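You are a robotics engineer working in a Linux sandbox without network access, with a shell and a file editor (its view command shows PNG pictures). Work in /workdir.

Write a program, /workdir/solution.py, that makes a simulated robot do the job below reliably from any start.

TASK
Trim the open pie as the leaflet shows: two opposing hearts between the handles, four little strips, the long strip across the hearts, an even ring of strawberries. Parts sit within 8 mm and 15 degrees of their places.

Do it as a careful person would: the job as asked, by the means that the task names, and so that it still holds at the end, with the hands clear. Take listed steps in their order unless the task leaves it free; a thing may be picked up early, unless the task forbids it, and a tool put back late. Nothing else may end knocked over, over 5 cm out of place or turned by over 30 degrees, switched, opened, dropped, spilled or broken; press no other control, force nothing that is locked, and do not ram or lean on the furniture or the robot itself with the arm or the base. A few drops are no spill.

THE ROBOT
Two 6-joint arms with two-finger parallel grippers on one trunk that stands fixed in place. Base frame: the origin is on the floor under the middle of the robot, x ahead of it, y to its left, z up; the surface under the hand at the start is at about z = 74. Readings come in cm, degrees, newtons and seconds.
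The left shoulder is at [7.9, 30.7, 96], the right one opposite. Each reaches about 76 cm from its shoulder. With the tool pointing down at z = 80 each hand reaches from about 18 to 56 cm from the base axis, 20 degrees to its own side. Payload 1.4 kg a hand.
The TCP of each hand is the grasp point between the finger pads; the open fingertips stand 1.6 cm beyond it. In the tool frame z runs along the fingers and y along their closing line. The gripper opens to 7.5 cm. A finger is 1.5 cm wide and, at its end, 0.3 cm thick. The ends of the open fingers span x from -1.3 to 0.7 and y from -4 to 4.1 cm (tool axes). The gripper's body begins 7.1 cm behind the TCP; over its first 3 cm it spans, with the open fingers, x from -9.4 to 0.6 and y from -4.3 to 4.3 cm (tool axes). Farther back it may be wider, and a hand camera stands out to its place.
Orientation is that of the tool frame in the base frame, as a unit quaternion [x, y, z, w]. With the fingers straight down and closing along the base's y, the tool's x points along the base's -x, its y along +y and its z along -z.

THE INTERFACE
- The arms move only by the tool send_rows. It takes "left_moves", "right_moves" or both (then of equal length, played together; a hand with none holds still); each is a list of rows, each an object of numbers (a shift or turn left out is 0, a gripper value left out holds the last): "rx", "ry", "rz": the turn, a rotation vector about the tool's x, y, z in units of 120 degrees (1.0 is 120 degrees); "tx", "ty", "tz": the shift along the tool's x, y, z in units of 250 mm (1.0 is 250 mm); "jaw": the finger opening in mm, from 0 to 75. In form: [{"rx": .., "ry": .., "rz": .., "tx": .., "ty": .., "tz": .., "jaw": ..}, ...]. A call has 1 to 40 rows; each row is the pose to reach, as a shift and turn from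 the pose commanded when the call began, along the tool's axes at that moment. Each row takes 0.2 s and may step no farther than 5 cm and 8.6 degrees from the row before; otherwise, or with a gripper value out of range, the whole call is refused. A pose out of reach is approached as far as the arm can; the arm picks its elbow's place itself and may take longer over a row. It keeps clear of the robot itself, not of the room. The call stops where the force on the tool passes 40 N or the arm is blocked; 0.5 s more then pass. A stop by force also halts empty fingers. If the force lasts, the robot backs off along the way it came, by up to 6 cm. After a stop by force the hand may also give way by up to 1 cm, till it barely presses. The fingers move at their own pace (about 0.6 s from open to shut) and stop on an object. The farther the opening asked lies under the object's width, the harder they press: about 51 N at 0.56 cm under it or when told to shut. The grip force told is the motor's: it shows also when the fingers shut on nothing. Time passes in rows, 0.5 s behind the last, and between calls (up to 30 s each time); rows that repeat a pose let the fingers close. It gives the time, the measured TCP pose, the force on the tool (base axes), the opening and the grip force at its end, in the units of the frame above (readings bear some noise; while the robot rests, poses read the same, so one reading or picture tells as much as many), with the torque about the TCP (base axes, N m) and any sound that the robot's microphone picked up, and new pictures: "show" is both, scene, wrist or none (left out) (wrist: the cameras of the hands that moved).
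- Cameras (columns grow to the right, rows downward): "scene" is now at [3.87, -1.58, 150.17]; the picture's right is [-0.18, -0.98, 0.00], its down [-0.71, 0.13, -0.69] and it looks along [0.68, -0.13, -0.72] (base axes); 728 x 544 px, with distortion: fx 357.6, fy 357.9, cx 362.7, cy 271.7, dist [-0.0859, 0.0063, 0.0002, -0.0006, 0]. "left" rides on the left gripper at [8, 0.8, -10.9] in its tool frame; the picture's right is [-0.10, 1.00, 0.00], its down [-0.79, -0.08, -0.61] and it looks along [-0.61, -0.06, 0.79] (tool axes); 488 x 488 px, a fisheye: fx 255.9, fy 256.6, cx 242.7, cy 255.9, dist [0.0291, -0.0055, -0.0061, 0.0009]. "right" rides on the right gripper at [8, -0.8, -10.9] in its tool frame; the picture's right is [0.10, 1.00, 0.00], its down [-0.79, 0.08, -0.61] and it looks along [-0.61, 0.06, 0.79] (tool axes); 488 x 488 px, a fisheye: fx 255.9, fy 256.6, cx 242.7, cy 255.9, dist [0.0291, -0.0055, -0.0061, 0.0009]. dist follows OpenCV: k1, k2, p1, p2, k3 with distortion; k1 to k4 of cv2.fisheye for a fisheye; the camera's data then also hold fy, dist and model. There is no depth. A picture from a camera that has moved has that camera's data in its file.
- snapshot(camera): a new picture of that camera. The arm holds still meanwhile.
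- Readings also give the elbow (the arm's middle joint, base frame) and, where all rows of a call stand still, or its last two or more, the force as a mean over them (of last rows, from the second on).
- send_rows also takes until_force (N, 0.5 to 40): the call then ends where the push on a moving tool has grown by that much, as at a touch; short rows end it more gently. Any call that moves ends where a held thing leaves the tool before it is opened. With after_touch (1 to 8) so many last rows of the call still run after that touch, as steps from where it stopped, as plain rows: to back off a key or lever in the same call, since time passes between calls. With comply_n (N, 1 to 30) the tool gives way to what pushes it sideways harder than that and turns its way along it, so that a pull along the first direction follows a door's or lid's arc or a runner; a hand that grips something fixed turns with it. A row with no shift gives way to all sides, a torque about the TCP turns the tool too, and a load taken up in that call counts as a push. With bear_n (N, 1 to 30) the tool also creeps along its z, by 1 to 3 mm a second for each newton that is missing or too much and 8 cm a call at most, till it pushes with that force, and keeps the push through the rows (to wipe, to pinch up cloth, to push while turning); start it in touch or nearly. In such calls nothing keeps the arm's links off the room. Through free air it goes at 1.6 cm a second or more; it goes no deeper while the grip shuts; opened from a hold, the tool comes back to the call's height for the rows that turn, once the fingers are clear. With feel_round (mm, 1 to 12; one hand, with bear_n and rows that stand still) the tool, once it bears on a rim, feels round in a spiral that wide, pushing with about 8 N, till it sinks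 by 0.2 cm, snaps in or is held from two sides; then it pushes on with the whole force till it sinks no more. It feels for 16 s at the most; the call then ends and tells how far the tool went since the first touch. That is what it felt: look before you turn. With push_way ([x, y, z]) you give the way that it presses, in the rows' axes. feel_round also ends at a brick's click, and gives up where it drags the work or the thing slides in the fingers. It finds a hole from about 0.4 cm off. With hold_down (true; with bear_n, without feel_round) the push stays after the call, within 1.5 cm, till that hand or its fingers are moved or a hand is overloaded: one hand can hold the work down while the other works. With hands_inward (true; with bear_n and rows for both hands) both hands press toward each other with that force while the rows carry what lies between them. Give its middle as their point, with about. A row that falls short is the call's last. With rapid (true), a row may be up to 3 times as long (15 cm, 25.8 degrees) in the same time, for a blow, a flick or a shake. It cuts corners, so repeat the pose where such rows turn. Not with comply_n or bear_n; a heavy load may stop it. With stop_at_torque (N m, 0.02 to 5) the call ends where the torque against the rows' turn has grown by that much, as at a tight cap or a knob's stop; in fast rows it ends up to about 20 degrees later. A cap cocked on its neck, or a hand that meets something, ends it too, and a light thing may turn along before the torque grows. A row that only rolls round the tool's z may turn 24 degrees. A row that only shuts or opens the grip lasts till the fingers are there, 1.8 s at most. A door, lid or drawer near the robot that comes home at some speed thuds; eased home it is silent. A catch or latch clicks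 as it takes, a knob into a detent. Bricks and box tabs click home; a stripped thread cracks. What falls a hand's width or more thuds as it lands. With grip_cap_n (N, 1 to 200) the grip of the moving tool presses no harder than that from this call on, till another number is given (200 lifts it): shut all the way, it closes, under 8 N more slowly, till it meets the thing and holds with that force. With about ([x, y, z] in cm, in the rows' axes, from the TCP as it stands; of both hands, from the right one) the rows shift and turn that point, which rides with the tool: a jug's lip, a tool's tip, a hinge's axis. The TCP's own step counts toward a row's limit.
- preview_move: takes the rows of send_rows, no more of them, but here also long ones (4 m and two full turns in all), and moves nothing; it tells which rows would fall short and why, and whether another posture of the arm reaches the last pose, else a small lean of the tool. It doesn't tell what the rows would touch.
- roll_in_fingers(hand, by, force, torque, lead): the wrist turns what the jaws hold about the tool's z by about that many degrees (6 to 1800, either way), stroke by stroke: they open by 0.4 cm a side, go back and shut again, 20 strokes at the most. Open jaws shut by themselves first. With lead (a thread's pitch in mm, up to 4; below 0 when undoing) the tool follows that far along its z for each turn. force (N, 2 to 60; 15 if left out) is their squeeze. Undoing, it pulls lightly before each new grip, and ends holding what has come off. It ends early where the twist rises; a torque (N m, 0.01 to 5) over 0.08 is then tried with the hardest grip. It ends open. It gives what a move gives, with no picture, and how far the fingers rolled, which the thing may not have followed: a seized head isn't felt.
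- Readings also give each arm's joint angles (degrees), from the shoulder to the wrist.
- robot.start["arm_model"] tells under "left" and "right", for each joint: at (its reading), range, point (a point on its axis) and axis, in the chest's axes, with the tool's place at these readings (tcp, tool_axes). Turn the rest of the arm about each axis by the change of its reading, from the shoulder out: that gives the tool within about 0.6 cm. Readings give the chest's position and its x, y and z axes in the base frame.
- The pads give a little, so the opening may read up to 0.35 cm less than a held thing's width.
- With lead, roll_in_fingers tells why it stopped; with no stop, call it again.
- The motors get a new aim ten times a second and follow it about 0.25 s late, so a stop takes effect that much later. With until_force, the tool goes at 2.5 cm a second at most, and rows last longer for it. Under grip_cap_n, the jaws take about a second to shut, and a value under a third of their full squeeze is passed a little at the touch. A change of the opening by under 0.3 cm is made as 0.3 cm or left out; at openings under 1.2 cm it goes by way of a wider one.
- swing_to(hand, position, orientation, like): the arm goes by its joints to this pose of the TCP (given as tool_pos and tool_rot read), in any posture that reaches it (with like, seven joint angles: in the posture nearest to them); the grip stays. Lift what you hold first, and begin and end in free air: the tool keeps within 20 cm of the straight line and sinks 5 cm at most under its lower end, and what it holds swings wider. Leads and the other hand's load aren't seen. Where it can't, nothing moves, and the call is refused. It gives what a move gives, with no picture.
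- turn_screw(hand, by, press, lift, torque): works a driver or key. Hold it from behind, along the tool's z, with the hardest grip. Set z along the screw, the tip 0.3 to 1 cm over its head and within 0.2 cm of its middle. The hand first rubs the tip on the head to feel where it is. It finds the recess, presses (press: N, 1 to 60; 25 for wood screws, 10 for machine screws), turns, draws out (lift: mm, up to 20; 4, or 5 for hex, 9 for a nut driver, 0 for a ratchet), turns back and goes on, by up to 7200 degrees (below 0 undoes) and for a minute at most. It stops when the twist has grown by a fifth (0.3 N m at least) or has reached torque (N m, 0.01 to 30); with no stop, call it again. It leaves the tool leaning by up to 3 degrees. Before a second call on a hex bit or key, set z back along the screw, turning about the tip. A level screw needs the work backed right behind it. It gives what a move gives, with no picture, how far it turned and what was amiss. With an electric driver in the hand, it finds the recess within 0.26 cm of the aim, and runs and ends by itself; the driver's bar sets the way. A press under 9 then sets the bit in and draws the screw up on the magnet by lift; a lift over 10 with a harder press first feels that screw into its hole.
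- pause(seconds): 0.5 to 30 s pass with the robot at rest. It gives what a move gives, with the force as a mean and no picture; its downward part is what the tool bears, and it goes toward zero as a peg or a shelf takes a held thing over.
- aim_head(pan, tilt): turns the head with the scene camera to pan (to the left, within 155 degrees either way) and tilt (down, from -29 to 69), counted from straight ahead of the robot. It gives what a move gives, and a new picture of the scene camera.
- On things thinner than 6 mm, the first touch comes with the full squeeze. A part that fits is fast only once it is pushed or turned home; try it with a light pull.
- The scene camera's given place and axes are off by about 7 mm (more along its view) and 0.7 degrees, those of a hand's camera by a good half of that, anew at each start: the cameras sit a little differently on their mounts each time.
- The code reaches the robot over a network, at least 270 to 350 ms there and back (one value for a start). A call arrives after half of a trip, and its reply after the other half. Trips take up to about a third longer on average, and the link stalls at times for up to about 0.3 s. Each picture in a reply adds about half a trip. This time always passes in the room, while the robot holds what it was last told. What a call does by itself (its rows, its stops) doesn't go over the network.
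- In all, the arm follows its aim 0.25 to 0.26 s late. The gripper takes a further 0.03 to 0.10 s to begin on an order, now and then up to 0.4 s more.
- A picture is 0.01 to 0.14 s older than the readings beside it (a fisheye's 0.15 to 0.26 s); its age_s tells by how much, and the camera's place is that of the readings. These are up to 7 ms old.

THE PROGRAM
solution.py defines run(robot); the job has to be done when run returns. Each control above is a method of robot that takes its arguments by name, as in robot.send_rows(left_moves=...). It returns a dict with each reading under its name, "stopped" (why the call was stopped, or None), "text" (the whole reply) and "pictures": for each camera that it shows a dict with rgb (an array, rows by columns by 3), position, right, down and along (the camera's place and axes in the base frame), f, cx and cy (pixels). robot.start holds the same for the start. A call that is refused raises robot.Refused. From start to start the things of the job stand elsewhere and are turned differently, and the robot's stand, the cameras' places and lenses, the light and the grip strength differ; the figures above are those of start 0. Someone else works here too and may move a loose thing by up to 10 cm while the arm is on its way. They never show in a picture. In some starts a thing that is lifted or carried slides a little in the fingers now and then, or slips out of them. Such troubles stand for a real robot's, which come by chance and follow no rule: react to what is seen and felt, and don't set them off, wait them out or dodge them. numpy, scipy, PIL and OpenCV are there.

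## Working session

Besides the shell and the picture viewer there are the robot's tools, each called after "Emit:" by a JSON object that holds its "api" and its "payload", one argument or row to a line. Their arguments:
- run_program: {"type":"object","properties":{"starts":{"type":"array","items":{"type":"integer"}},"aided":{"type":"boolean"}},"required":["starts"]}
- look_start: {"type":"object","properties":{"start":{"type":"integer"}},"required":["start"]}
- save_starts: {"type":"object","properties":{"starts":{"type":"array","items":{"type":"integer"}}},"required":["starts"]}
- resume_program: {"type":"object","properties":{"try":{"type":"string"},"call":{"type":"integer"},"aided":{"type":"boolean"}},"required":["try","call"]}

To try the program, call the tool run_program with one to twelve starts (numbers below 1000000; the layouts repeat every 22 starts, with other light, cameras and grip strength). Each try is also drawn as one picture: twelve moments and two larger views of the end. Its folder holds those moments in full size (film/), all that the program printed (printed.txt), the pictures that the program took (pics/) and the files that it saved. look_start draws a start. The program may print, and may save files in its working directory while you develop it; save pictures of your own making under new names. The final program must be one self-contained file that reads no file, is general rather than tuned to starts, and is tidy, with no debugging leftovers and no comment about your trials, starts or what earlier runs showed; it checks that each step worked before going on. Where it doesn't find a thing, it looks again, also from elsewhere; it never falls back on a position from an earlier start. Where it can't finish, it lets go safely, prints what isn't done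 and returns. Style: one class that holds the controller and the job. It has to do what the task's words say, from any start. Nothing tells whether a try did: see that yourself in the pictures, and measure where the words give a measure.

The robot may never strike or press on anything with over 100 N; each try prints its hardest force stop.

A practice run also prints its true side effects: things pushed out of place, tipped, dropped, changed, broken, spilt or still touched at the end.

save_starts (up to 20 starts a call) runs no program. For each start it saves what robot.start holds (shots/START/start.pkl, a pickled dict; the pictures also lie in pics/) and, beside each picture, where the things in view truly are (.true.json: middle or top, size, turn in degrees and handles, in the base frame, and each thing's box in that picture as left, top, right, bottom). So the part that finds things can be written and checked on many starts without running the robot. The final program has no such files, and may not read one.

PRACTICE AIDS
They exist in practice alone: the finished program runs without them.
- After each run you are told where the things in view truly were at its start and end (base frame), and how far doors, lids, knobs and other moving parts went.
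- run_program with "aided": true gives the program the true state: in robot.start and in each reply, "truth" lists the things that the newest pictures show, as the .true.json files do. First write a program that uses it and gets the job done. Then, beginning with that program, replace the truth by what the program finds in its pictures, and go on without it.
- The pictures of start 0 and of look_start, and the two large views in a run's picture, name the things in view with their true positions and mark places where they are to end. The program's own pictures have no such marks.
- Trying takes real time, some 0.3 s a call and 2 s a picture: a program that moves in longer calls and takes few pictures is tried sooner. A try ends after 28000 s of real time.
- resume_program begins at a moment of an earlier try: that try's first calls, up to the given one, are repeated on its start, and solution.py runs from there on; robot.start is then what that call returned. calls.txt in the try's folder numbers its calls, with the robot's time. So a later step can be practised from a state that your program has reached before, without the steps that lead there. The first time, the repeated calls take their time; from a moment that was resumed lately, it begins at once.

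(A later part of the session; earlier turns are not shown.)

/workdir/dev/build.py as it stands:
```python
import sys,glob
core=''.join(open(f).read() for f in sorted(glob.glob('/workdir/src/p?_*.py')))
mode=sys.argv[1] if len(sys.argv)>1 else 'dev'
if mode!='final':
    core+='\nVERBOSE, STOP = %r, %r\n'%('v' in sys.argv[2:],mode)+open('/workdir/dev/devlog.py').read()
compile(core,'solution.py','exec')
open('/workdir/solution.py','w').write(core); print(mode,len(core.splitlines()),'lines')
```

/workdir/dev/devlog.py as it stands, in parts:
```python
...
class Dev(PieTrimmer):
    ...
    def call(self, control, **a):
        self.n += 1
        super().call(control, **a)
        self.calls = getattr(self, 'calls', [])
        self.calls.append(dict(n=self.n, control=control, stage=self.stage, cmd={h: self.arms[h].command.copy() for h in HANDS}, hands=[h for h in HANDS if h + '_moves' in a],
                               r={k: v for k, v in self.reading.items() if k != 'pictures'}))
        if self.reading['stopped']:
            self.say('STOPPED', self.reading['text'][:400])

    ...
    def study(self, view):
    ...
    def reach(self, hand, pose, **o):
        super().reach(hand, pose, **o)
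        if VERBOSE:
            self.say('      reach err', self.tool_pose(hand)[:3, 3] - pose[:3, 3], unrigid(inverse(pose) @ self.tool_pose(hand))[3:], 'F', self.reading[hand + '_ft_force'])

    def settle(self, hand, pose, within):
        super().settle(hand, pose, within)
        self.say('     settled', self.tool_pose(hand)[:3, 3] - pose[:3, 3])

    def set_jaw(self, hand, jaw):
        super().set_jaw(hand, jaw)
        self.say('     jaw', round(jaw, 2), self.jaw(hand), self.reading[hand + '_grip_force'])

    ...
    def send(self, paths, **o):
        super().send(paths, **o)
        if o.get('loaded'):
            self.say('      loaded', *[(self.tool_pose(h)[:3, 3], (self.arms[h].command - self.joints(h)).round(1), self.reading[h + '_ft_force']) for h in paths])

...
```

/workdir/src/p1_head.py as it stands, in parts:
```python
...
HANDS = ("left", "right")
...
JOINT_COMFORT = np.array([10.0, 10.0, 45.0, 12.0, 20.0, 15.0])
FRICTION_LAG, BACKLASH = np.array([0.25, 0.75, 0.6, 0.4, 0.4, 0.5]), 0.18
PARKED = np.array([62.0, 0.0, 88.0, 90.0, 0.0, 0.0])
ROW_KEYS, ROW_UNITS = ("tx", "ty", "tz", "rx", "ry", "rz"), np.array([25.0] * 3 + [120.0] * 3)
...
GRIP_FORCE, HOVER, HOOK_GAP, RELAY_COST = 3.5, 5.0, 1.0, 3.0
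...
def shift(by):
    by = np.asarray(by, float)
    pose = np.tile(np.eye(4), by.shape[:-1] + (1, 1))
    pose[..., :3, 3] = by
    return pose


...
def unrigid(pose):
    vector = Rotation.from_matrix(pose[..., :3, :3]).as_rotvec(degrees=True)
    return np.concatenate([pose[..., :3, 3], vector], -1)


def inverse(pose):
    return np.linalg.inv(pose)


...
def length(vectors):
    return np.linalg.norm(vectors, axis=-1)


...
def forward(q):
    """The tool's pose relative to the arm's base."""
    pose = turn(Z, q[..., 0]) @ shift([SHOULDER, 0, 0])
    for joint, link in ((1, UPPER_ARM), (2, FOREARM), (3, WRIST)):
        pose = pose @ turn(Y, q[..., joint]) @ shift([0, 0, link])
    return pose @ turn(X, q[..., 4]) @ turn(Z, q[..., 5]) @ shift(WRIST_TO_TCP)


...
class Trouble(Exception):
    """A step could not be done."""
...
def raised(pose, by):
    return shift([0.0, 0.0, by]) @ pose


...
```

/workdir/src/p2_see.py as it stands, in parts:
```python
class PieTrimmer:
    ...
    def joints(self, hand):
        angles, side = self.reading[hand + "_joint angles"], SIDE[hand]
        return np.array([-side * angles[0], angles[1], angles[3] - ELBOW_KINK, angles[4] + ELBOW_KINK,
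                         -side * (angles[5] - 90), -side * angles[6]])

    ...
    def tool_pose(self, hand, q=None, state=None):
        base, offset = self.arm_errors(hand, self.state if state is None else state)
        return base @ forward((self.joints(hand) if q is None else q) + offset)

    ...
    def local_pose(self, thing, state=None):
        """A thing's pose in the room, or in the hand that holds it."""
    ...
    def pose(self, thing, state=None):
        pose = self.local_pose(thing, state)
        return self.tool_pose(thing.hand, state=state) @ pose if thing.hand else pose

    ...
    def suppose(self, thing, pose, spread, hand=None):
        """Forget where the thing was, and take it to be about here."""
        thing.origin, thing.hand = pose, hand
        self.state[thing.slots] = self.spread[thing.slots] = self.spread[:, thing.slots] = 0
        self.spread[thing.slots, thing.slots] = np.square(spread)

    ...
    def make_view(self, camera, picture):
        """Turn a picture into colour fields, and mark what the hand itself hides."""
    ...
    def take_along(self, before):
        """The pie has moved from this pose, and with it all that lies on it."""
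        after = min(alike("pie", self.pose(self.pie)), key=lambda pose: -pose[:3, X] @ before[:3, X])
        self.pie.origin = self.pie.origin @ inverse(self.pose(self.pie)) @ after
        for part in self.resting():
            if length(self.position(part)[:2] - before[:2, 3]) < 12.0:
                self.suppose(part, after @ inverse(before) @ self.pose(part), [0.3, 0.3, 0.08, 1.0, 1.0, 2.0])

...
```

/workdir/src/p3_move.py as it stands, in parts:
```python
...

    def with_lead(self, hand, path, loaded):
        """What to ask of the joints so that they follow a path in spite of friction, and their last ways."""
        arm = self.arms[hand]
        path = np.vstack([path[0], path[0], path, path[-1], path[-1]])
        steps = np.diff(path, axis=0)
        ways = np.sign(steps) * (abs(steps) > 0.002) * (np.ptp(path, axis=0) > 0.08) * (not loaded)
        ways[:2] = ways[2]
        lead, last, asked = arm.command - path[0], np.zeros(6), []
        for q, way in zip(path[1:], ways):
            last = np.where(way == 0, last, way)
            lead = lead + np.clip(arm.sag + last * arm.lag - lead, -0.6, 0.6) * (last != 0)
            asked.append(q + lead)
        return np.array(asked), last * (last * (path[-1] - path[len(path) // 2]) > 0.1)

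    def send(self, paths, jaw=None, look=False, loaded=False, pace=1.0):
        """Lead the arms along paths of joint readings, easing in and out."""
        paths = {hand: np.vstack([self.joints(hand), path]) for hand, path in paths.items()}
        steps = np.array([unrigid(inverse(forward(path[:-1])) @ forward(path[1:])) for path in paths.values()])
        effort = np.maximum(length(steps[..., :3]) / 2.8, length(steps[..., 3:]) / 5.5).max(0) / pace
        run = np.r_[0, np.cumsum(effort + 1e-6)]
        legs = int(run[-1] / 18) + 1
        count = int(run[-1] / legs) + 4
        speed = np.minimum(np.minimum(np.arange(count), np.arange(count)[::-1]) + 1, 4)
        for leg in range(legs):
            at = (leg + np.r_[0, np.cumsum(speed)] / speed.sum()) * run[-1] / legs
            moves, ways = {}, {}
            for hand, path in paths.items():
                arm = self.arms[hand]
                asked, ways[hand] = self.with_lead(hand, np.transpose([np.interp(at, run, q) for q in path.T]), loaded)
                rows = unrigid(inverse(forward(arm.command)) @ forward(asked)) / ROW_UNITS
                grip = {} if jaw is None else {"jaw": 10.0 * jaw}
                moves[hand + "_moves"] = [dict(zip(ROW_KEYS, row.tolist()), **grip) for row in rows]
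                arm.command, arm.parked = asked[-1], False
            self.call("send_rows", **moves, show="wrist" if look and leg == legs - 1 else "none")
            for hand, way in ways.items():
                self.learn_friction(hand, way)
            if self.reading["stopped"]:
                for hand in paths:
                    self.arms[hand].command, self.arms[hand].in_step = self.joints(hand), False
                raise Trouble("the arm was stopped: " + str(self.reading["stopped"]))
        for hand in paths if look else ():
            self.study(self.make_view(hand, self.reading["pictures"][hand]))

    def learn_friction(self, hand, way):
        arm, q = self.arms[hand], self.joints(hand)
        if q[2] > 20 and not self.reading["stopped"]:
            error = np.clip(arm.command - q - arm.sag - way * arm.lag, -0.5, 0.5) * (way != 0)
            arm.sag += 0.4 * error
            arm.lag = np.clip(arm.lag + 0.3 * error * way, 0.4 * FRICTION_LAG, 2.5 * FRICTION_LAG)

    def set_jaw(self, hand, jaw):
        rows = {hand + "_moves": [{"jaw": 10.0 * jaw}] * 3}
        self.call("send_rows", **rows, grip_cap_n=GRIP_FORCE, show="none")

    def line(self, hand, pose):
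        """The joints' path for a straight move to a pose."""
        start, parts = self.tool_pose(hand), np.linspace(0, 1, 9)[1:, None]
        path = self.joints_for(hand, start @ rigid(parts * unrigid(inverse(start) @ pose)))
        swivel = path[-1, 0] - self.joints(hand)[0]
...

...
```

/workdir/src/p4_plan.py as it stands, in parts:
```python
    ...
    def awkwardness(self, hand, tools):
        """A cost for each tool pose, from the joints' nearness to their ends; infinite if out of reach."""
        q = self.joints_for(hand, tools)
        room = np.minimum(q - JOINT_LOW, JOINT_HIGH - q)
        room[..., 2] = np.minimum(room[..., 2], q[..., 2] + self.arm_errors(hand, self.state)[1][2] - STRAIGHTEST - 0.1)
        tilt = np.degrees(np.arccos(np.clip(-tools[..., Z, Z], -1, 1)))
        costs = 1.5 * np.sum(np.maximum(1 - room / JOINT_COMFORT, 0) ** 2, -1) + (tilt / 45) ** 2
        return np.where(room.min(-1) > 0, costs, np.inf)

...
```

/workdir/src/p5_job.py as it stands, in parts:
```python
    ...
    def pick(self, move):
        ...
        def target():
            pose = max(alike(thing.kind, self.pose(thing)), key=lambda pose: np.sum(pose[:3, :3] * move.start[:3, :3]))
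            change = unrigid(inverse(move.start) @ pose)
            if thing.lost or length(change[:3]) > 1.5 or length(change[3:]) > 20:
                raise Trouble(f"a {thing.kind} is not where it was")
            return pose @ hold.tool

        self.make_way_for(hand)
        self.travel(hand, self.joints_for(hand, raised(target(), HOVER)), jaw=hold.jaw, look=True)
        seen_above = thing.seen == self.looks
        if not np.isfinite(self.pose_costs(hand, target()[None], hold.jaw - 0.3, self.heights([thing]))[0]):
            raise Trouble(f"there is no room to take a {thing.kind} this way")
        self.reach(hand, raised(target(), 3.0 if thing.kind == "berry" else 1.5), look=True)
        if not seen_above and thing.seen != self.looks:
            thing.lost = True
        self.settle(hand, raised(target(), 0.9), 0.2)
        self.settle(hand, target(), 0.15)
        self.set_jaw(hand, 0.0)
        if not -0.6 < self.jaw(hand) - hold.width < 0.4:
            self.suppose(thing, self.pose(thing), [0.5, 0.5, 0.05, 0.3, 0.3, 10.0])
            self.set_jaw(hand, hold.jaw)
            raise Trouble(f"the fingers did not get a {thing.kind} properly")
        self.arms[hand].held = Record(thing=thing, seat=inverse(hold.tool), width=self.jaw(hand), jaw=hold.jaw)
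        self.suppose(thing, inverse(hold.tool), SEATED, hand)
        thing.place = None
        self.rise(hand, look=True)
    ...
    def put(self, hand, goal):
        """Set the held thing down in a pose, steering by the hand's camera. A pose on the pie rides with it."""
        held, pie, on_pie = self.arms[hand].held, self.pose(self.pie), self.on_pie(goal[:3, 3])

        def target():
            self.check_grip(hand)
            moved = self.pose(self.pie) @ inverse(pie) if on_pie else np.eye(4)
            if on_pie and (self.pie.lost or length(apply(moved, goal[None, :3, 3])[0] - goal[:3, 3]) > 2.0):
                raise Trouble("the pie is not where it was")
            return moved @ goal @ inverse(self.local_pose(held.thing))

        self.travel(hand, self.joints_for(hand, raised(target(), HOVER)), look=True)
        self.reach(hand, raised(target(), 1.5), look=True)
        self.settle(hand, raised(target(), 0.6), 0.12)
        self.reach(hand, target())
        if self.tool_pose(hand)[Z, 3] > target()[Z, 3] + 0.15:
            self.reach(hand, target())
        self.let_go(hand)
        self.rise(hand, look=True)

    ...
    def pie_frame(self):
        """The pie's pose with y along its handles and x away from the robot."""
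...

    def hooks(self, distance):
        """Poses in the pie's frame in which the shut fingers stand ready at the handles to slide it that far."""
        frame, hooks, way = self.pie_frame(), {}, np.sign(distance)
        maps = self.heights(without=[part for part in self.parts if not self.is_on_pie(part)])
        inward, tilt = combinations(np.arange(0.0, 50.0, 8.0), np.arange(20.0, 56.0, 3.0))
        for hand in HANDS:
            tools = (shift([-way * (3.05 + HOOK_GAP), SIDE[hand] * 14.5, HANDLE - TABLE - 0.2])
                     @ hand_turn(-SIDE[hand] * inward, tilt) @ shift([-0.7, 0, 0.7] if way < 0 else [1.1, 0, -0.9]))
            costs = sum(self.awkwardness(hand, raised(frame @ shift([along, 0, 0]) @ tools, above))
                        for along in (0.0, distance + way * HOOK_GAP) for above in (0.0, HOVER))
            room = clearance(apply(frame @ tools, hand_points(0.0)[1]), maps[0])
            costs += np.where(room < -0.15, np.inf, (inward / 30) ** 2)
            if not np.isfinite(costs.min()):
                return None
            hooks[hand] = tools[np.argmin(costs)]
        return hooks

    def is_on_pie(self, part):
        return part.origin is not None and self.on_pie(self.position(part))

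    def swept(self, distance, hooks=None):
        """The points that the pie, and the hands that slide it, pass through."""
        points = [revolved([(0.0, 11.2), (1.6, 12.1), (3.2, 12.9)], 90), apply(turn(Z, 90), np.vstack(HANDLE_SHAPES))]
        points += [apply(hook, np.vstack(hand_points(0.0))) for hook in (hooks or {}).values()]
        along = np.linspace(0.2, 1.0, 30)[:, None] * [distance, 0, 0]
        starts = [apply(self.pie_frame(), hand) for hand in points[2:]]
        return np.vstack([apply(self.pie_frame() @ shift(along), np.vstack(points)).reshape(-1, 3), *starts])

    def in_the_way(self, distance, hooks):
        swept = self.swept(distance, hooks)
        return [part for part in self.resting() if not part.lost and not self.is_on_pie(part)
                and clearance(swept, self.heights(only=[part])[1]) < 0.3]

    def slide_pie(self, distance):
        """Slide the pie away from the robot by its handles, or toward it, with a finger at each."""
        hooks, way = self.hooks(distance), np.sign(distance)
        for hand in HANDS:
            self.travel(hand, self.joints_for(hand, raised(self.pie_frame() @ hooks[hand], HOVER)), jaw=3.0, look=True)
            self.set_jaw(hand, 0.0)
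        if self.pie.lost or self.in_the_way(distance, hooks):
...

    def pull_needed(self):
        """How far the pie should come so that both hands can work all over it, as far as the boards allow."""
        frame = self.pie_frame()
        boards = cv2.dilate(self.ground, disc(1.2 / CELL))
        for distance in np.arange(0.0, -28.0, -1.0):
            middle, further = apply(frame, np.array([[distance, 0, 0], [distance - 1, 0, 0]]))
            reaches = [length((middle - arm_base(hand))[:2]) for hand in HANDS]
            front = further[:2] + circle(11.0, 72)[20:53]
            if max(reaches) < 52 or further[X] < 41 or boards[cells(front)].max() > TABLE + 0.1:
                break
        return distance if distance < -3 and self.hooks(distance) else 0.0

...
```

View /workdir/tmp/a.png

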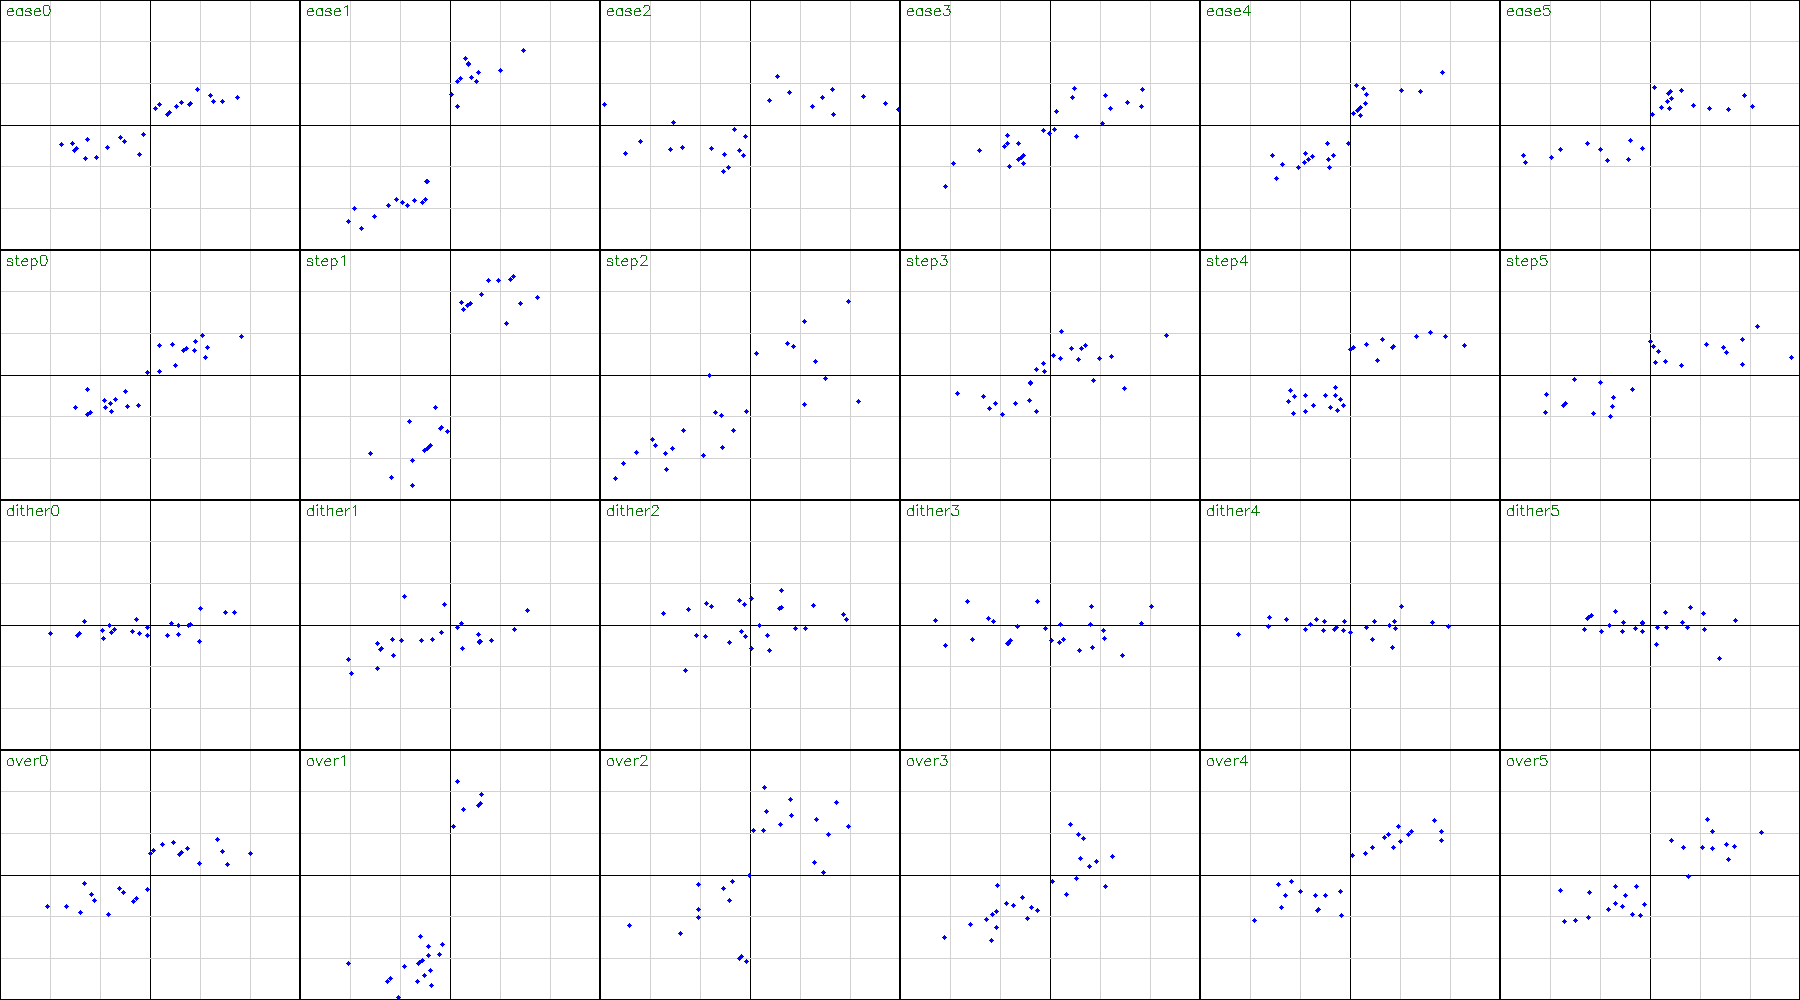

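```bash
cd /workdir && sed -n '140,300p' runs/013_start0/log.txt | grep -E "loaded|SLI|Trouble|pie  " | sed 's/array//g' | cut -c1-200
```

```text
 90 296.6 SLIDE -11.0 [ 52.37 -14.88  74.05] 89.28272335016266
104 332.4       loaded (([57.43, -0.58, 77.28]), ([-0.4, -0.8,  1. ,  1.7,  0.5, -0.3]), [9.1, -4.2, -0.2]) (([ 57.12, -29.55,  76.88]), ([ 0.3, -0.5,  0.8,  2.3, -0.2, -0.2]), [5.6, -0.1, -1.8])
105 335.0       loaded (([56.79, -0.37, 77.86]), ([-0.8, -0.6,  0.4,  3.2,  1.2, -0.6]), [7.2, -1.6, -1.7]) (([ 56.68, -29.58,  77.46]), ([ 0.3, -0.7,  0.7,  4.3, -0.4, -0. ]), [7.0, 0.0, -1.3])
106 337.6       loaded (([56.44, -0.29, 78.16]), ([-1.2, -0.5,  0.7,  3.7,  2.1, -0.6]), [8.1, -2.1, -1.8]) (([ 56.16, -29.52,  77.8 ]), ([ 0.2, -0.5,  0.8,  5.6, -0.6,  0.1]), [6.1, -1.1, -2.1])
107 340.3       loaded (([55.82, -0.34, 78.3 ]), ([-1.7, -0.1,  1. ,  3.9,  2.7, -0.4]), [7.5, 0.1, -0.7]) (([ 55.56, -29.6 ,  78.04]), ([-0.1, -0.1,  1.4,  5.9, -1. ,  0.2]), [7.8, 0.6, -0.3])
108 342.9       loaded (([55.54, -0.46, 78.39]), ([-2.1,  0.2,  1.3,  5. ,  3.6, -0.6]), [9.1, -0.8, 0.6]) (([ 55.13, -29.51,  78.06]), ([-0.1,  0.2,  1.8,  6.8, -1.1,  0.1]), [8.7, 0.8, -0.1])
109 345.5       loaded (([55.14, -0.52, 78.49]), ([-2.4,  0.7,  1.4,  6. ,  4.4, -0.8]), [7.8, 0.5, 1.6]) (([ 54.91, -29.56,  78.12]), ([ 0.1,  0.6,  2.4,  7.7, -1. ,  0.2]), [8.5, -0.3, 1.3])
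110 348.4       loaded (([54.61, -0.58, 78.56]), ([-2.6,  1.1,  2. ,  6.1,  5.4, -1.1]), [8.5, 1.7, 3.1]) (([ 54.51, -29.61,  78.1 ]), ([ 0.4,  1.3,  2.3,  9.2, -1. ,  0.3]), [6.8, -1.3, 3.5])
111 351.2       loaded (([53.18, -0.87, 78.69]), ([-2.4,  1.9,  2.2,  6.5,  6.1, -1.3]), [9.3, 1.9, 4.9]) (([ 53.11, -29.72,  78.19]), ([ 0.5,  2. ,  2.5,  9.7, -1.4,  0.5]), [5.7, -1.5, 4.7])
112 354.3       loaded (([52.33, -0.93, 78.79]), ([-2.7,  2.5,  2.8,  7.7,  6.7, -1.3]), [7.8, 3.7, 6.2]) (([ 52.08, -29.76,  78.21]), ([ 0.6,  2.5,  3.2, 10.6, -2. ,  0.7]), [8.3, -1.8, 6.2])
113 357.3       loaded (([51.51, -0.98, 78.76]), ([-3. ,  2.9,  3.3,  9.5,  7.2, -1.2]), [9.8, 2.7, 9.3]) (([ 51.11, -29.74,  78.19]), ([ 0.8,  3.1,  3.5, 12. , -2.6,  0.8]), [9.2, -2.1, 7.6])
115 363.2       loaded (([50.93, -1.17, 79.19]), ([-0.1,  0. ,  0. , -0.7, -0.5,  0. ]), [2.4, -1.0, -0.5])
118 371.2       loaded (([ 50.61, -29.95,  78.34]), ([ 0. ,  0. , -0. , -0.5,  0.1, -0.1]), [2.5, 0.3, 1.0])
Trouble: the arm was stopped: stopped in row 11 (left hand): the arm was blocked (hand on something outside); the commanded pose is now the measured one
121 379.7 SLIDE -6.0 [ 47.15 -15.27  74.05] 88.7407482051338
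133 410.3       loaded (([52.58, -1.08, 77.05]), ([-0.7, -0.3,  0.8,  2.8,  0.5, -0.3]), [7.1, -2.9, -1.2]) (([ 51.42, -29.88,  76.94]), ([-0.2, -0.4,  0.5,  2. ,  0.4,  0.1]), [4.2, 0.7, -1.0])
134 412.9       loaded (([52.02, -0.79, 77.47]), ([-0.9, -0.4,  0.4,  4.4,  1.5, -0.3]), [6.0, -1.7, -1.0]) (([ 51.1 , -29.95,  77.38]), ([-0.1, -0.7,  0.5,  3.5,  0.1,  0. ]), [3.5, 0.1, -1.1])
135 415.5       loaded (([51.42, -0.61, 77.84]), ([-1.3, -0.3,  0.6,  4.8,  2.3, -0.4]), [9.4, -2.6, -1.2]) (([ 50.68, -29.96,  77.85]), ([-0. , -0.6,  1.1,  4. , -0.2,  0.1]), [5.3, 0.6, -2.4])
136 418.1       loaded (([50.79, -0.65, 78.12]), ([-1.6, -0. ,  1.1,  4.5,  3.3, -0.6]), [7.3, -0.1, -0.2]) (([ 50.3 , -29.94,  77.97]), ([ 0.2, -0.2,  1.4,  5.2, -0.5,  0.1]), [6.9, -2.1, -1.2])
137 420.7       loaded (([50.42, -0.69, 78.19]), ([-1.9,  0.5,  1.3,  4.6,  4. , -0.8]), [7.4, 0.3, 0.8]) (([ 49.89, -29.94,  78.02]), ([ 0.3,  0.3,  1.6,  6.4, -0.9,  0.3]), [7.3, -0.1, 0.8])
138 423.4       loaded (([50.2 , -0.66, 78.06]), ([-2.3,  0.7,  1.7,  4.9,  4.9, -1.1]), [5.3, 3.4, 4.0]) (([ 49.66, -29.94,  78.04]), ([ 0.4,  0.7,  2. ,  7.7, -1.3,  0.4]), [6.5, -0.5, 1.5])
139 426.0       loaded (([49.87, -0.75, 78.21]), ([-2.5,  1.3,  1.9,  5.3,  5.9, -1.2]), [10.3, 1.0, 2.8]) (([ 49.38, -29.91,  78.07]), ([ 0.4,  1.1,  2.5,  8.8, -1.6,  0.5]), [6.6, -1.9, 3.7])
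140 428.7       loaded (([49.53, -0.82, 78.23]), ([-2.7,  2. ,  1.7,  5.9,  6.6, -1.3]), [10.2, 1.0, 4.6]) (([ 48.95, -29.9 ,  78.08]), ([ 0.5,  1.7,  2.7,  9.8, -1.8,  0.7]), [8.0, -0.8, 4.6])
141 431.5       loaded (([48.43, -1.02, 78.35]), ([-2.9,  2.4,  2.6,  6. ,  7. , -1.5]), [9.7, 2.1, 6.5]) (([ 47.93, -29.94,  78.05]), ([ 0.7,  1.9,  3.5, 10.6, -2.3,  0.7]), [9.0, -3.2, 6.0])
142 434.4       loaded (([47.2 , -1.23, 78.39]), ([-2.8,  3.1,  2.7,  6.7,  7.2, -1.5]), [8.4, 3.8, 8.0]) (([ 46.48, -29.91,  78.08]), ([ 1. ,  2.8,  3.4, 11.4, -2.8,  0.8]), [9.0, -3.9, 7.4])
143 437.2       loaded (([46.56, -1.2 , 78.36]), ([-3. ,  3.6,  3.2,  8.2,  7.9, -1.4]), [9.0, 3.4, 9.6]) (([ 45.68, -29.88,  77.98]), ([ 1.3,  3. ,  4.1, 12.3, -3.1,  1. ]), [8.8, -4.1, 10.8])
144 439.9       loaded (([46.5 , -1.15, 78.33]), ([-3.2,  4.3,  3.1, 10.1,  8.5, -1.4]), [10.4, 2.6, 10.7]) (([ 45.68, -29.9 ,  78.  ]), ([ 1.5,  3.6,  4.2, 13.9, -3.6,  1.2]), [9.5, -4.9, 9.7])
146 445.5       loaded (([46.71, -1.2 , 78.61]), ([-0.1,  0. ,  0. , -0.7, -0.6,  0. ]), [1.1, 0.1, 0.3])
149 453.4       loaded (([ 46.08, -30.15,  78.29]), ([ 0.1,  0.1, -0.1, -0.6,  0.1, -0.1]), [2.6, 0.1, 0.9])
Trouble: the arm was stopped: stopped in row 9 (right hand): the arm was blocked (hand on something outside); the commanded pose is now the measured one
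Trouble: stop
156 476.3    pie  [ 42.15 -15.08  74.05] yaw 88  None 
```

View /workdir/runs/013_start0/film.png

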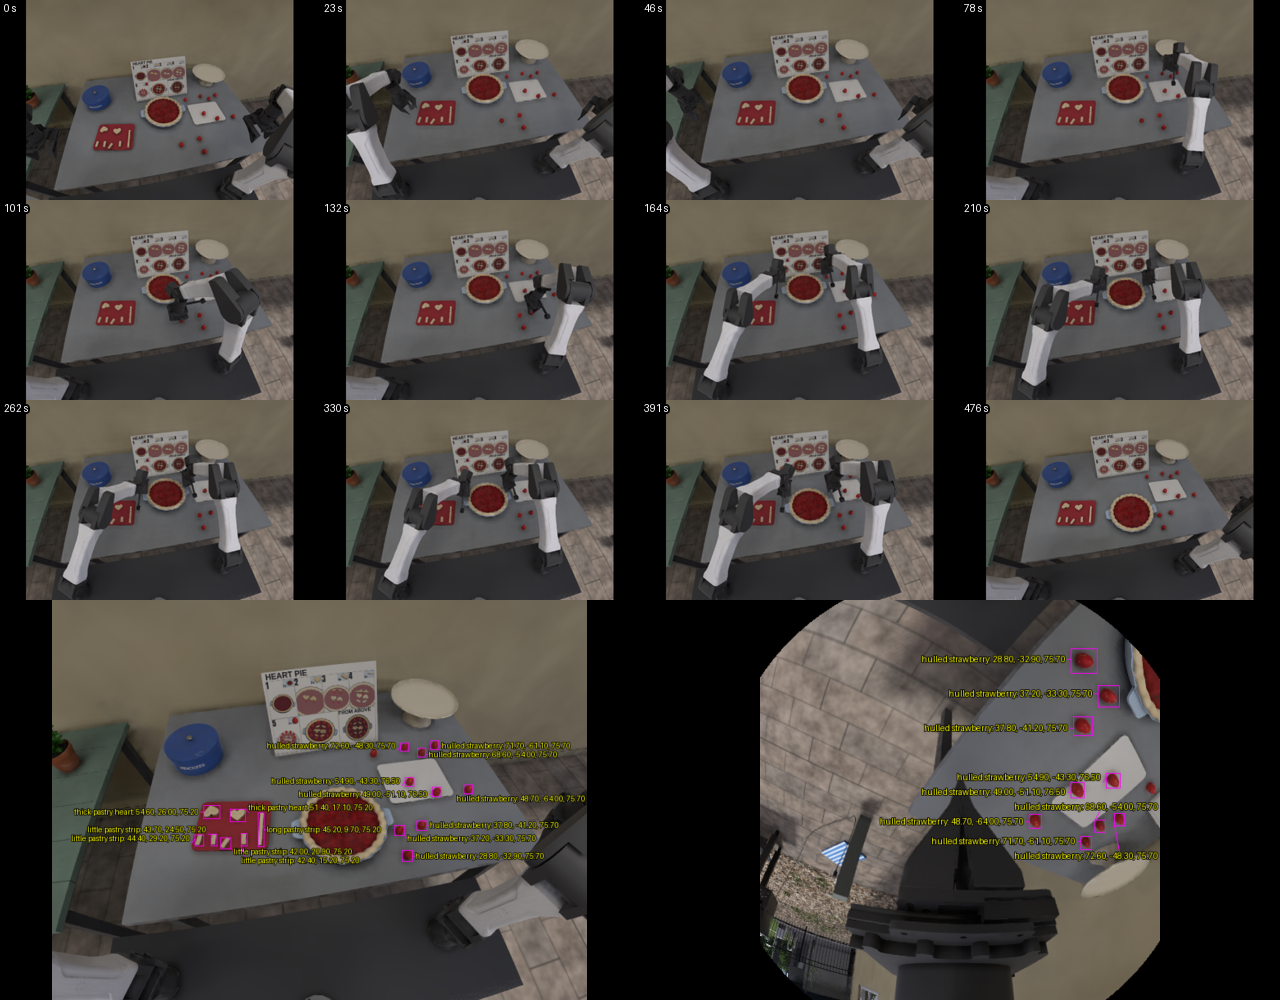

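```bash
cd /workdir && python - <<'EOF'
p=open('src/p1_head.py').read()
p=p.replace("FRICTION_LAG, BACKLASH = np.array([0.25, 0.75, 0.6, 0.4, 0.4, 0.5]), 0.18","FRICTION_LAG, BACKLASH = np.array([0.27, 0.8, 0.4, 0.27, 0.35, 0.32]), 0.18\nSTIFFNESS = np.array([1.35, 1.35, 1.35, 0.25, 0.17, 0.12])  # N m per degree")
open('src/p1_head.py','w').write(p)

p=open('src/p3_move.py').read()
a=p.index("    def with_lead(");b=p.index("    def set_jaw(")
p=p[:a]+'''    def with_lead(self, hand, path, push):
        """What to ask of the joints so that they follow a path in spite of their friction and of a push
        that the tool is to exert. Also gives the way in which each joint moves last, if it clearly does."""
        arm, steps = self.arms[hand], np.diff(path, axis=0)
        ways = np.sign(steps) * (abs(steps) > 0.002) * (np.ptp(path, axis=0) > 0.08)
        ways[0] = ways[1]
        levers = (forward(path[-1] + np.eye(6))[:, :3, 3] - forward(path[-1])[:3, 3]) * np.degrees(0.01)
        middle = arm.sag + levers @ push / STIFFNESS
        lead, last, asked = arm.command - path[0], np.zeros(6), []
        for q, way in zip(path[1:], ways):
            last = np.where(way == 0, last, way)
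            wanted = np.where(last == 0, np.clip(lead, middle - arm.lag, middle + arm.lag), middle + last * arm.lag)
            lead = lead + np.clip(wanted - lead, -0.75, 0.75)
            asked.append(q + lead)
        return np.array(asked), last * (last * (path[-1] - path[len(path) // 2]) > 0.1)

    def send(self, paths, jaw=None, look=False, pace=1.0, pushes=None):
        """Lead the arms along paths of joint readings, easing in and out."""
        paths = {hand: np.vstack([self.joints(hand), path]) for hand, path in paths.items()}
        steps = np.array([unrigid(inverse(forward(path[:-1])) @ forward(path[1:])) for path in paths.values()])
        effort = np.maximum(length(steps[..., :3]) / 2.8, length(steps[..., 3:]) / 5.8).max(0) / pace
        run = np.r_[0, np.cumsum(effort + 1e-6)]
        legs = int(run[-1] / 20) + 1
        count = int(run[-1] / legs) + 3
        speed = np.r_[0, 0, np.minimum(np.minimum(np.arange(count), np.arange(count)[::-1]) + 1, 3), 0]
        for leg in range(legs):
            pictured = look and leg == legs - 1
            at = (leg + np.cumsum(np.r_[speed, [0] * pictured]) / speed.sum()) * run[-1] / legs
            moves, ways = {}, {}
            for hand, path in paths.items():
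                arm, part = self.arms[hand], np.transpose([np.interp(at, run, joint) for joint in path.T])
                asked, ways[hand] = self.with_lead(hand, part, pushes[hand] if pushes else np.zeros(3))
                rows = unrigid(inverse(forward(arm.command)) @ forward(asked)) / ROW_UNITS
                grip = {} if jaw is None else {"jaw": 10.0 * jaw}
                moves[hand + "_moves"] = [dict(zip(ROW_KEYS, row.tolist()), **grip) for row in rows]
            self.call("send_rows", **moves, show="wrist" if pictured else "none")
'''+'''XXX'''+p[b:]
p=p.replace('''            moves, ways = {}, {}
            for hand, path in paths.items():
                arm, part = self.arms[hand], np.transpose([np.interp(at, run, joint) for joint in path.T])
                asked, ways[hand] = self.with_lead(hand, part, pushes[hand] if pushes else np.zeros(3))
                rows = unrigid(inverse(forward(arm.command)) @ forward(asked)) / ROW_UNITS
''','''            moves, asked, ways = {}, {}, {}
            for hand, path in paths.items():
                part = np.transpose([np.interp(at, run, joint) for joint in path.T])
                asked[hand], ways[hand] = self.with_lead(hand, part, pushes[hand] if pushes else np.zeros(3))
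                rows = unrigid(inverse(forward(self.arms[hand].command)) @ forward(asked[hand])) / ROW_UNITS
''')
p=p.replace("XXX",'''            for hand in paths:
                self.note_arrival(hand, asked[hand][-1], ways[hand] * (pushes is None))
            if self.reading["stopped"]:
                raise Trouble(self.reading["stopped"])
        for hand in paths if look else ():
            self.study(self.make_view(hand, self.reading["pictures"][hand]))

    def note_arrival(self, hand, asked, way):
        """Keep track of the commanded pose, and learn how far the joints trail it."""
        arm, q = self.arms[hand], self.joints(hand)
        arm.command, arm.parked = asked, False
        if self.reading["stopped"]:
            arm.command, arm.in_step = q, False
        elif q[2] > 20:
            error = np.clip(asked - q - arm.sag - way * arm.lag, -0.4, 0.4) * (way != 0)
            arm.sag += 0.2 * error
            arm.lag = np.clip(arm.lag + 0.1 * error * way, 0.5 * FRICTION_LAG, 2.5 * FRICTION_LAG)

''')
p=p.replace('''    def settle(self, hand, pose, within):
        """Go straight to a pose, and make up for what the joints fall short by."""
        for _ in range(3):
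            self.reach(hand, pose)
            if length(self.tool_pose(hand)[:3, 3] - pose[:3, 3]) < within:
                break
''','''    def settle(self, hand, pose):
        """Go straight to a pose, and make up for what the joints fall short by."""
        for within in (0.18, 0.2, 0.25, 0.3):
            self.reach(hand, pose)
            if length(self.tool_pose(hand)[:3, 3] - pose[:3, 3]) < within:
                break

    def come_down(self, hand, target, above):
        """Stop just above a pose until the hand's camera confirms the aim, then go down to it."""
        for _ in range(3):
            self.reach(hand, raised(target(), above), look=True)
            if length(self.tool_pose(hand)[:2, 3] - target()[:2, 3]) < 0.4:
                break
        self.settle(hand, target())
''')
open('src/p3_move.py','w').write(p)

p=open('src/p4_plan.py').read()
p=p.replace("+ (tilt / 45) ** 2\n","+ (tilt / 45) ** 2 + (q[..., 5] / 180) ** 2\n")
open('src/p4_plan.py','w').write(p)

p=open('src/p5_job.py').read()
p=p.replace('''        seen_above = thing.seen == self.looks
''','')
p=p.replace('''        self.reach(hand, raised(target(), 3.0 if thing.kind == "berry" else 1.5), look=True)
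        if not seen_above and thing.seen != self.looks:
            thing.lost = True
        self.settle(hand, raised(target(), 0.9), 0.2)
        self.settle(hand, target(), 0.15)
''','''        self.come_down(hand, target, 2.5 if thing.kind == "berry" else 1.5)
''')
p=p.replace('''            return moved @ goal @ inverse(self.local_pose(held.thing))
''','''            return raised(moved @ goal @ inverse(self.local_pose(held.thing)), 0.05)
''')
p=p.replace('''        self.reach(hand, raised(target(), 1.5), look=True)
        self.settle(hand, raised(target(), 0.6), 0.12)
        self.reach(hand, target())
        if self.tool_pose(hand)[Z, 3] > target()[Z, 3] + 0.15:
            self.reach(hand, target())
''','''        self.come_down(hand, target, 1.2)
''')
a=p.index("        for hand in HANDS:\n            self.reach(hand, raised(self.pie_frame() @ hooks[hand], 2.5)");b=p.index("    def pull_needed")
p=p[:a]+'''        for hand in HANDS:
            self.come_down(hand, lambda: self.pie_frame() @ hooks[hand], 3.0)
        frame, before = self.pie_frame(), self.pose(self.pie)
        try:
            self.drag(frame, hooks, distance + way * HOOK_GAP)
        finally:
            done = max(min(self.advance(hand, frame, hooks[hand], way) for hand in HANDS) - HOOK_GAP, 0.0)
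            moved = frame @ shift([way * done, 0, 0]) @ inverse(frame)
            self.suppose(self.pie, moved @ before, [1.0, 1.0, 0.02, 0.02, 0.02, 5.0])
            self.take_along(before)
            for clear in ([0.0, 0.0, 0.0], -way * HOOK_GAP * frame[:3, X], [0.0, 0.0, HOVER]):
                self.send({hand: self.line(hand, shift(clear) @ self.tool_pose(hand)) for hand in HANDS}, pace=0.5)
        for hand in HANDS:
            self.reach(hand, raised(self.tool_pose(hand), 3.0), jaw=4.0, look=True)

    def advance(self, hand, frame, hook, way):
        return way * (inverse(frame) @ self.tool_pose(hand) - hook)[X, 3]

    def drag(self, frame, hooks, distance):
        """Move both hooks along the frame's x in short steps, each with just the force that it takes.
        A pulling finger slopes over the handle, so it also bears down, lest it ride up."""
        way, forces, done, step, stalls = np.sign(distance), dict.fromkeys(HANDS, 0.0), 0.0, HOOK_GAP, 0
        bearing_down = {hand: np.tan(max(np.arccos(-hook[Z, Z]) - 0.45, 0.0)) * (way < 0) for hand, hook in hooks.items()}
        while done < abs(distance) - 0.5 and stalls < 6:
            aim = min(done + step, abs(distance))
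            self.send({hand: self.line(hand, frame @ shift([way * aim, 0, 0]) @ hooks[hand]) for hand in HANDS}, pace=0.25,
                      pushes={hand: forces[hand] * frame[:3, :3] @ [way, 0, -bearing_down[hand]] for hand in HANDS})
            got = {hand: self.advance(hand, frame, hooks[hand], way) for hand in HANDS}
            for hand in HANDS:
                forces[hand] = np.clip(forces[hand] + np.clip(3.0 * (aim - got[hand]), -1.5, 1.5), 0.0, 11.0)
            progress, done = min(got.values()) - done, min(got.values())
            step, stalls = np.clip(1.5 * progress, 0.6, 3.0), (stalls + 1) * (progress < 0.3)

'''+p[b:]
open('src/p5_job.py','w').write(p)

p=open('dev/devlog.py').read()
p=p.replace("def settle(self, hand, pose, within):\n        super().settle(hand, pose, within)","def settle(self, hand, pose):\n        super().settle(hand, pose)")
p=p.replace("if o.get('loaded'):","if o.get('pushes'):").replace("self.reading[h + '_ft_force']) for h in paths])","o['pushes'][h].round(1)) for h in paths])")
p=p.replace("self.reading['text'][:400]","self.reading['stopped']")
open('dev/devlog.py','w').write(p)
EOF
python dev/build.py dev
```

```text
dev 1499 lines
```

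Emit:
{"api": "run_program", "payload": {
  "starts": [0,3],
  "aided": true
}}

```text
start 0: the program ran to its end; ended at 1564 s after 567 calls; force stops 0; side effects: none; picture: runs/015_start0/film.png
truly, at the start (base frame, cm): thick pastry heart middle [54.6, 26.0, 75.2], turned 99.0 degrees; thick pastry heart middle [51.4, 17.1, 75.2], turned -90.0 degrees; little pastry strip middle [44.4, 29.2, 75.2], turned -12.0 degrees; little pastry strip middle [43.7, 24.5, 75.2], turned -4.0 degrees; little pastry strip middle [42.0, 20.9, 75.2], turned -34.0 degrees; little pastry strip middle [42.4, 15.2, 75.2], turned -4.0 degrees; long pastry strip middle [45.2, 9.7, 75.2], turned -6.0 degrees; hulled strawberry middle [68.6, -54.0, 75.7], turned 51.0 degrees; hulled strawberry middle [37.2, -33.3, 75.7], turned -60.0 degrees; hulled strawberry middle [72.6, -48.3, 75.7], turned 127.0 degrees; hulled strawberry middle [49.0, -51.1, 76.5], turned 86.0 degrees; hulled strawberry middle [28.8, -32.9, 75.7], turned -19.0 degrees; hulled strawberry middle [48.7, -64.0, 75.7], turned 172.0 degrees; hulled strawberry middle [54.9, -43.3, 76.5], turned 178.0 degrees; hulled strawberry middle [71.7, -61.1, 75.7], turned 73.0 degrees; hulled strawberry middle [35.6, -21.1, 75.7], turned -87.0 degrees
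truly, at the end (base frame, cm): thick pastry heart middle [36.9, -6.4, 75.2], turned -133.0 degrees; thick pastry heart middle [36.0, -6.1, 74.4], turned -132.0 degrees; little pastry strip middle [44.4, 29.2, 75.2], turned -12.0 degrees; little pastry strip middle [43.7, 24.5, 75.2], turned -4.0 degrees; little pastry strip middle [42.0, 20.9, 75.2], turned -34.0 degrees; little pastry strip middle [42.3, 15.2, 75.2], turned -4.0 degrees; long pastry strip middle [45.2, 9.8, 75.2], turned -6.0 degrees; hulled strawberry middle [68.6, -54.0, 75.7], turned 51.0 degrees; hulled strawberry middle [37.2, -33.3, 75.7], turned -60.0 degrees; hulled strawberry middle [72.6, -48.3, 75.7], turned 127.0 degrees; hulled strawberry middle [49.0, -51.1, 76.5], turned 86.0 degrees; hulled strawberry middle [28.8, -32.9, 75.7], turned -19.0 degrees; hulled strawberry middle [48.7, -64.0, 75.7], turned 172.0 degrees; hulled strawberry middle [54.9, -43.3, 76.5], turned 178.0 degrees; hulled strawberry middle [71.7, -61.1, 75.7], turned 73.0 degrees; hulled strawberry middle [37.2, -40.9, 75.7], turned -117.0 degrees
 was blocked (hand on something outside); the commanded pose is 
Trouble: stopped in row 6 (left hand): the arm was blocked (hand on something outside); the commanded pose is 
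Trouble: stopped in row 5 (left hand): the arm was blocked (hand on something outside); the commanded pose is 
Trouble: stopped in row 6 (left hand): the arm was blocked (hand on something outside); the commanded pose is 
Trouble: a heart is not where it was
Trouble: a heart is not where it was
Trouble: a heart is not where it was
Trouble: a heart is not where it was
Trouble: a heart is not where it was
Trouble: a heart is not where it was
Trouble: a heart is not where it was
Trouble: a heart is not where it was
Trouble: a heart is not where it was
Trouble: a heart is not where it was
Not done: heart, heart, little strip, little strip, little strip, little strip, long strip, berry, berry, berr
real 1347 s, cpu 54 s

start 3: the program ran to its end; ended at 944 s after 285 calls; force stops 0; side effects: none; picture: runs/015_start3/film.png
truly, at the start (base frame, cm): thick pastry heart middle [57.8, 35.4, 75.2], turned -117.0 degrees; thick pastry heart middle [55.0, 27.5, 75.2], turned -101.0 degrees; little pastry strip middle [50.5, 40.6, 75.2], turned -23.0 degrees; little pastry strip middle [48.9, 36.2, 75.2], turned -15.0 degrees; little pastry strip middle [47.4, 31.7, 75.2], turned -23.0 degrees; little pastry strip middle [45.8, 27.3, 75.2], turned -15.0 degrees; long pastry strip middle [45.5, 20.7, 75.2], turned 133.0 degrees; hulled strawberry middle [52.1, -44.5, 76.5], turned -139.0 degrees; hulled strawberry middle [71.8, -39.6, 75.7], turned 129.0 degrees; hulled strawberry middle [64.5, -40.4, 76.5], turned -166.0 degrees; hulled strawberry middle [72.3, -29.7, 75.7], turned -141.0 degrees; hulled strawberry middle [28.1, -29.7, 75.7], turned -14.0 degrees; hulled strawberry middle [49.7, -51.3, 75.7], turned -38.0 degrees; hulled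 strawberry middle [38.8, -46.8, 75.7], turned -65.0 degrees; hulled strawberry middle [61.2, -33.6, 76.5], turned -80.0 degrees; hulled strawberry middle [35.5, -38.4, 75.7], turned -142.0 degrees
truly, at the end (base frame, cm): thick pastry heart middle [43.6, -8.0, 79.5], turned 91.0 degrees; thick pastry heart middle [43.5, -7.9, 78.7], turned 91.0 degrees; little pastry strip middle [50.9, 41.1, 75.2], turned -24.0 degrees; little pastry strip middle [49.3, 36.6, 75.2], turned -16.0 degrees; little pastry strip middle [47.8, 32.2, 75.2], turned -24.0 degrees; little pastry strip middle [46.2, 27.8, 75.2], turned -16.0 degrees; long pastry strip middle [45.8, 21.2, 75.2], turned 132.0 degrees; hulled strawberry middle [52.1, -44.5, 76.5], turned -139.0 degrees; hulled strawberry middle [71.8, -39.6, 75.7], turned 129.0 degrees; hulled strawberry middle [64.5, -40.4, 76.5], turned -166.0 degrees; hulled strawberry middle [72.3, -29.7, 75.7], turned -141.0 degrees; hulled strawberry middle [28.1, -29.7, 75.7], turned -14.0 degrees; hulled strawberry middle [49.7, -51.3, 75.7], turned -38.0 degrees; hulled strawberry middle [38.8, -46.8, 75.7], turned -65.0 degrees; hulled strawberry middle [61.2, -33.6, 76.5], turned -80.0 degrees; hulled strawberry middle [35.5, -38.4, 75.7], turned -142.0 degrees
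Trouble: stopped in row 6 (left hand): the arm was blocked (hand on something outside); the commanded pose is 
Trouble: a heart is not where it was
Trouble: the fingers did not get a heart properly
Trouble: the fingers did not get a heart properly
Trouble: the fingers did not get a heart properly
Not done: heart, heart, little strip, little strip, little strip, little strip, long strip, berry, berry, berr
real 777 s, cpu 36 s
```

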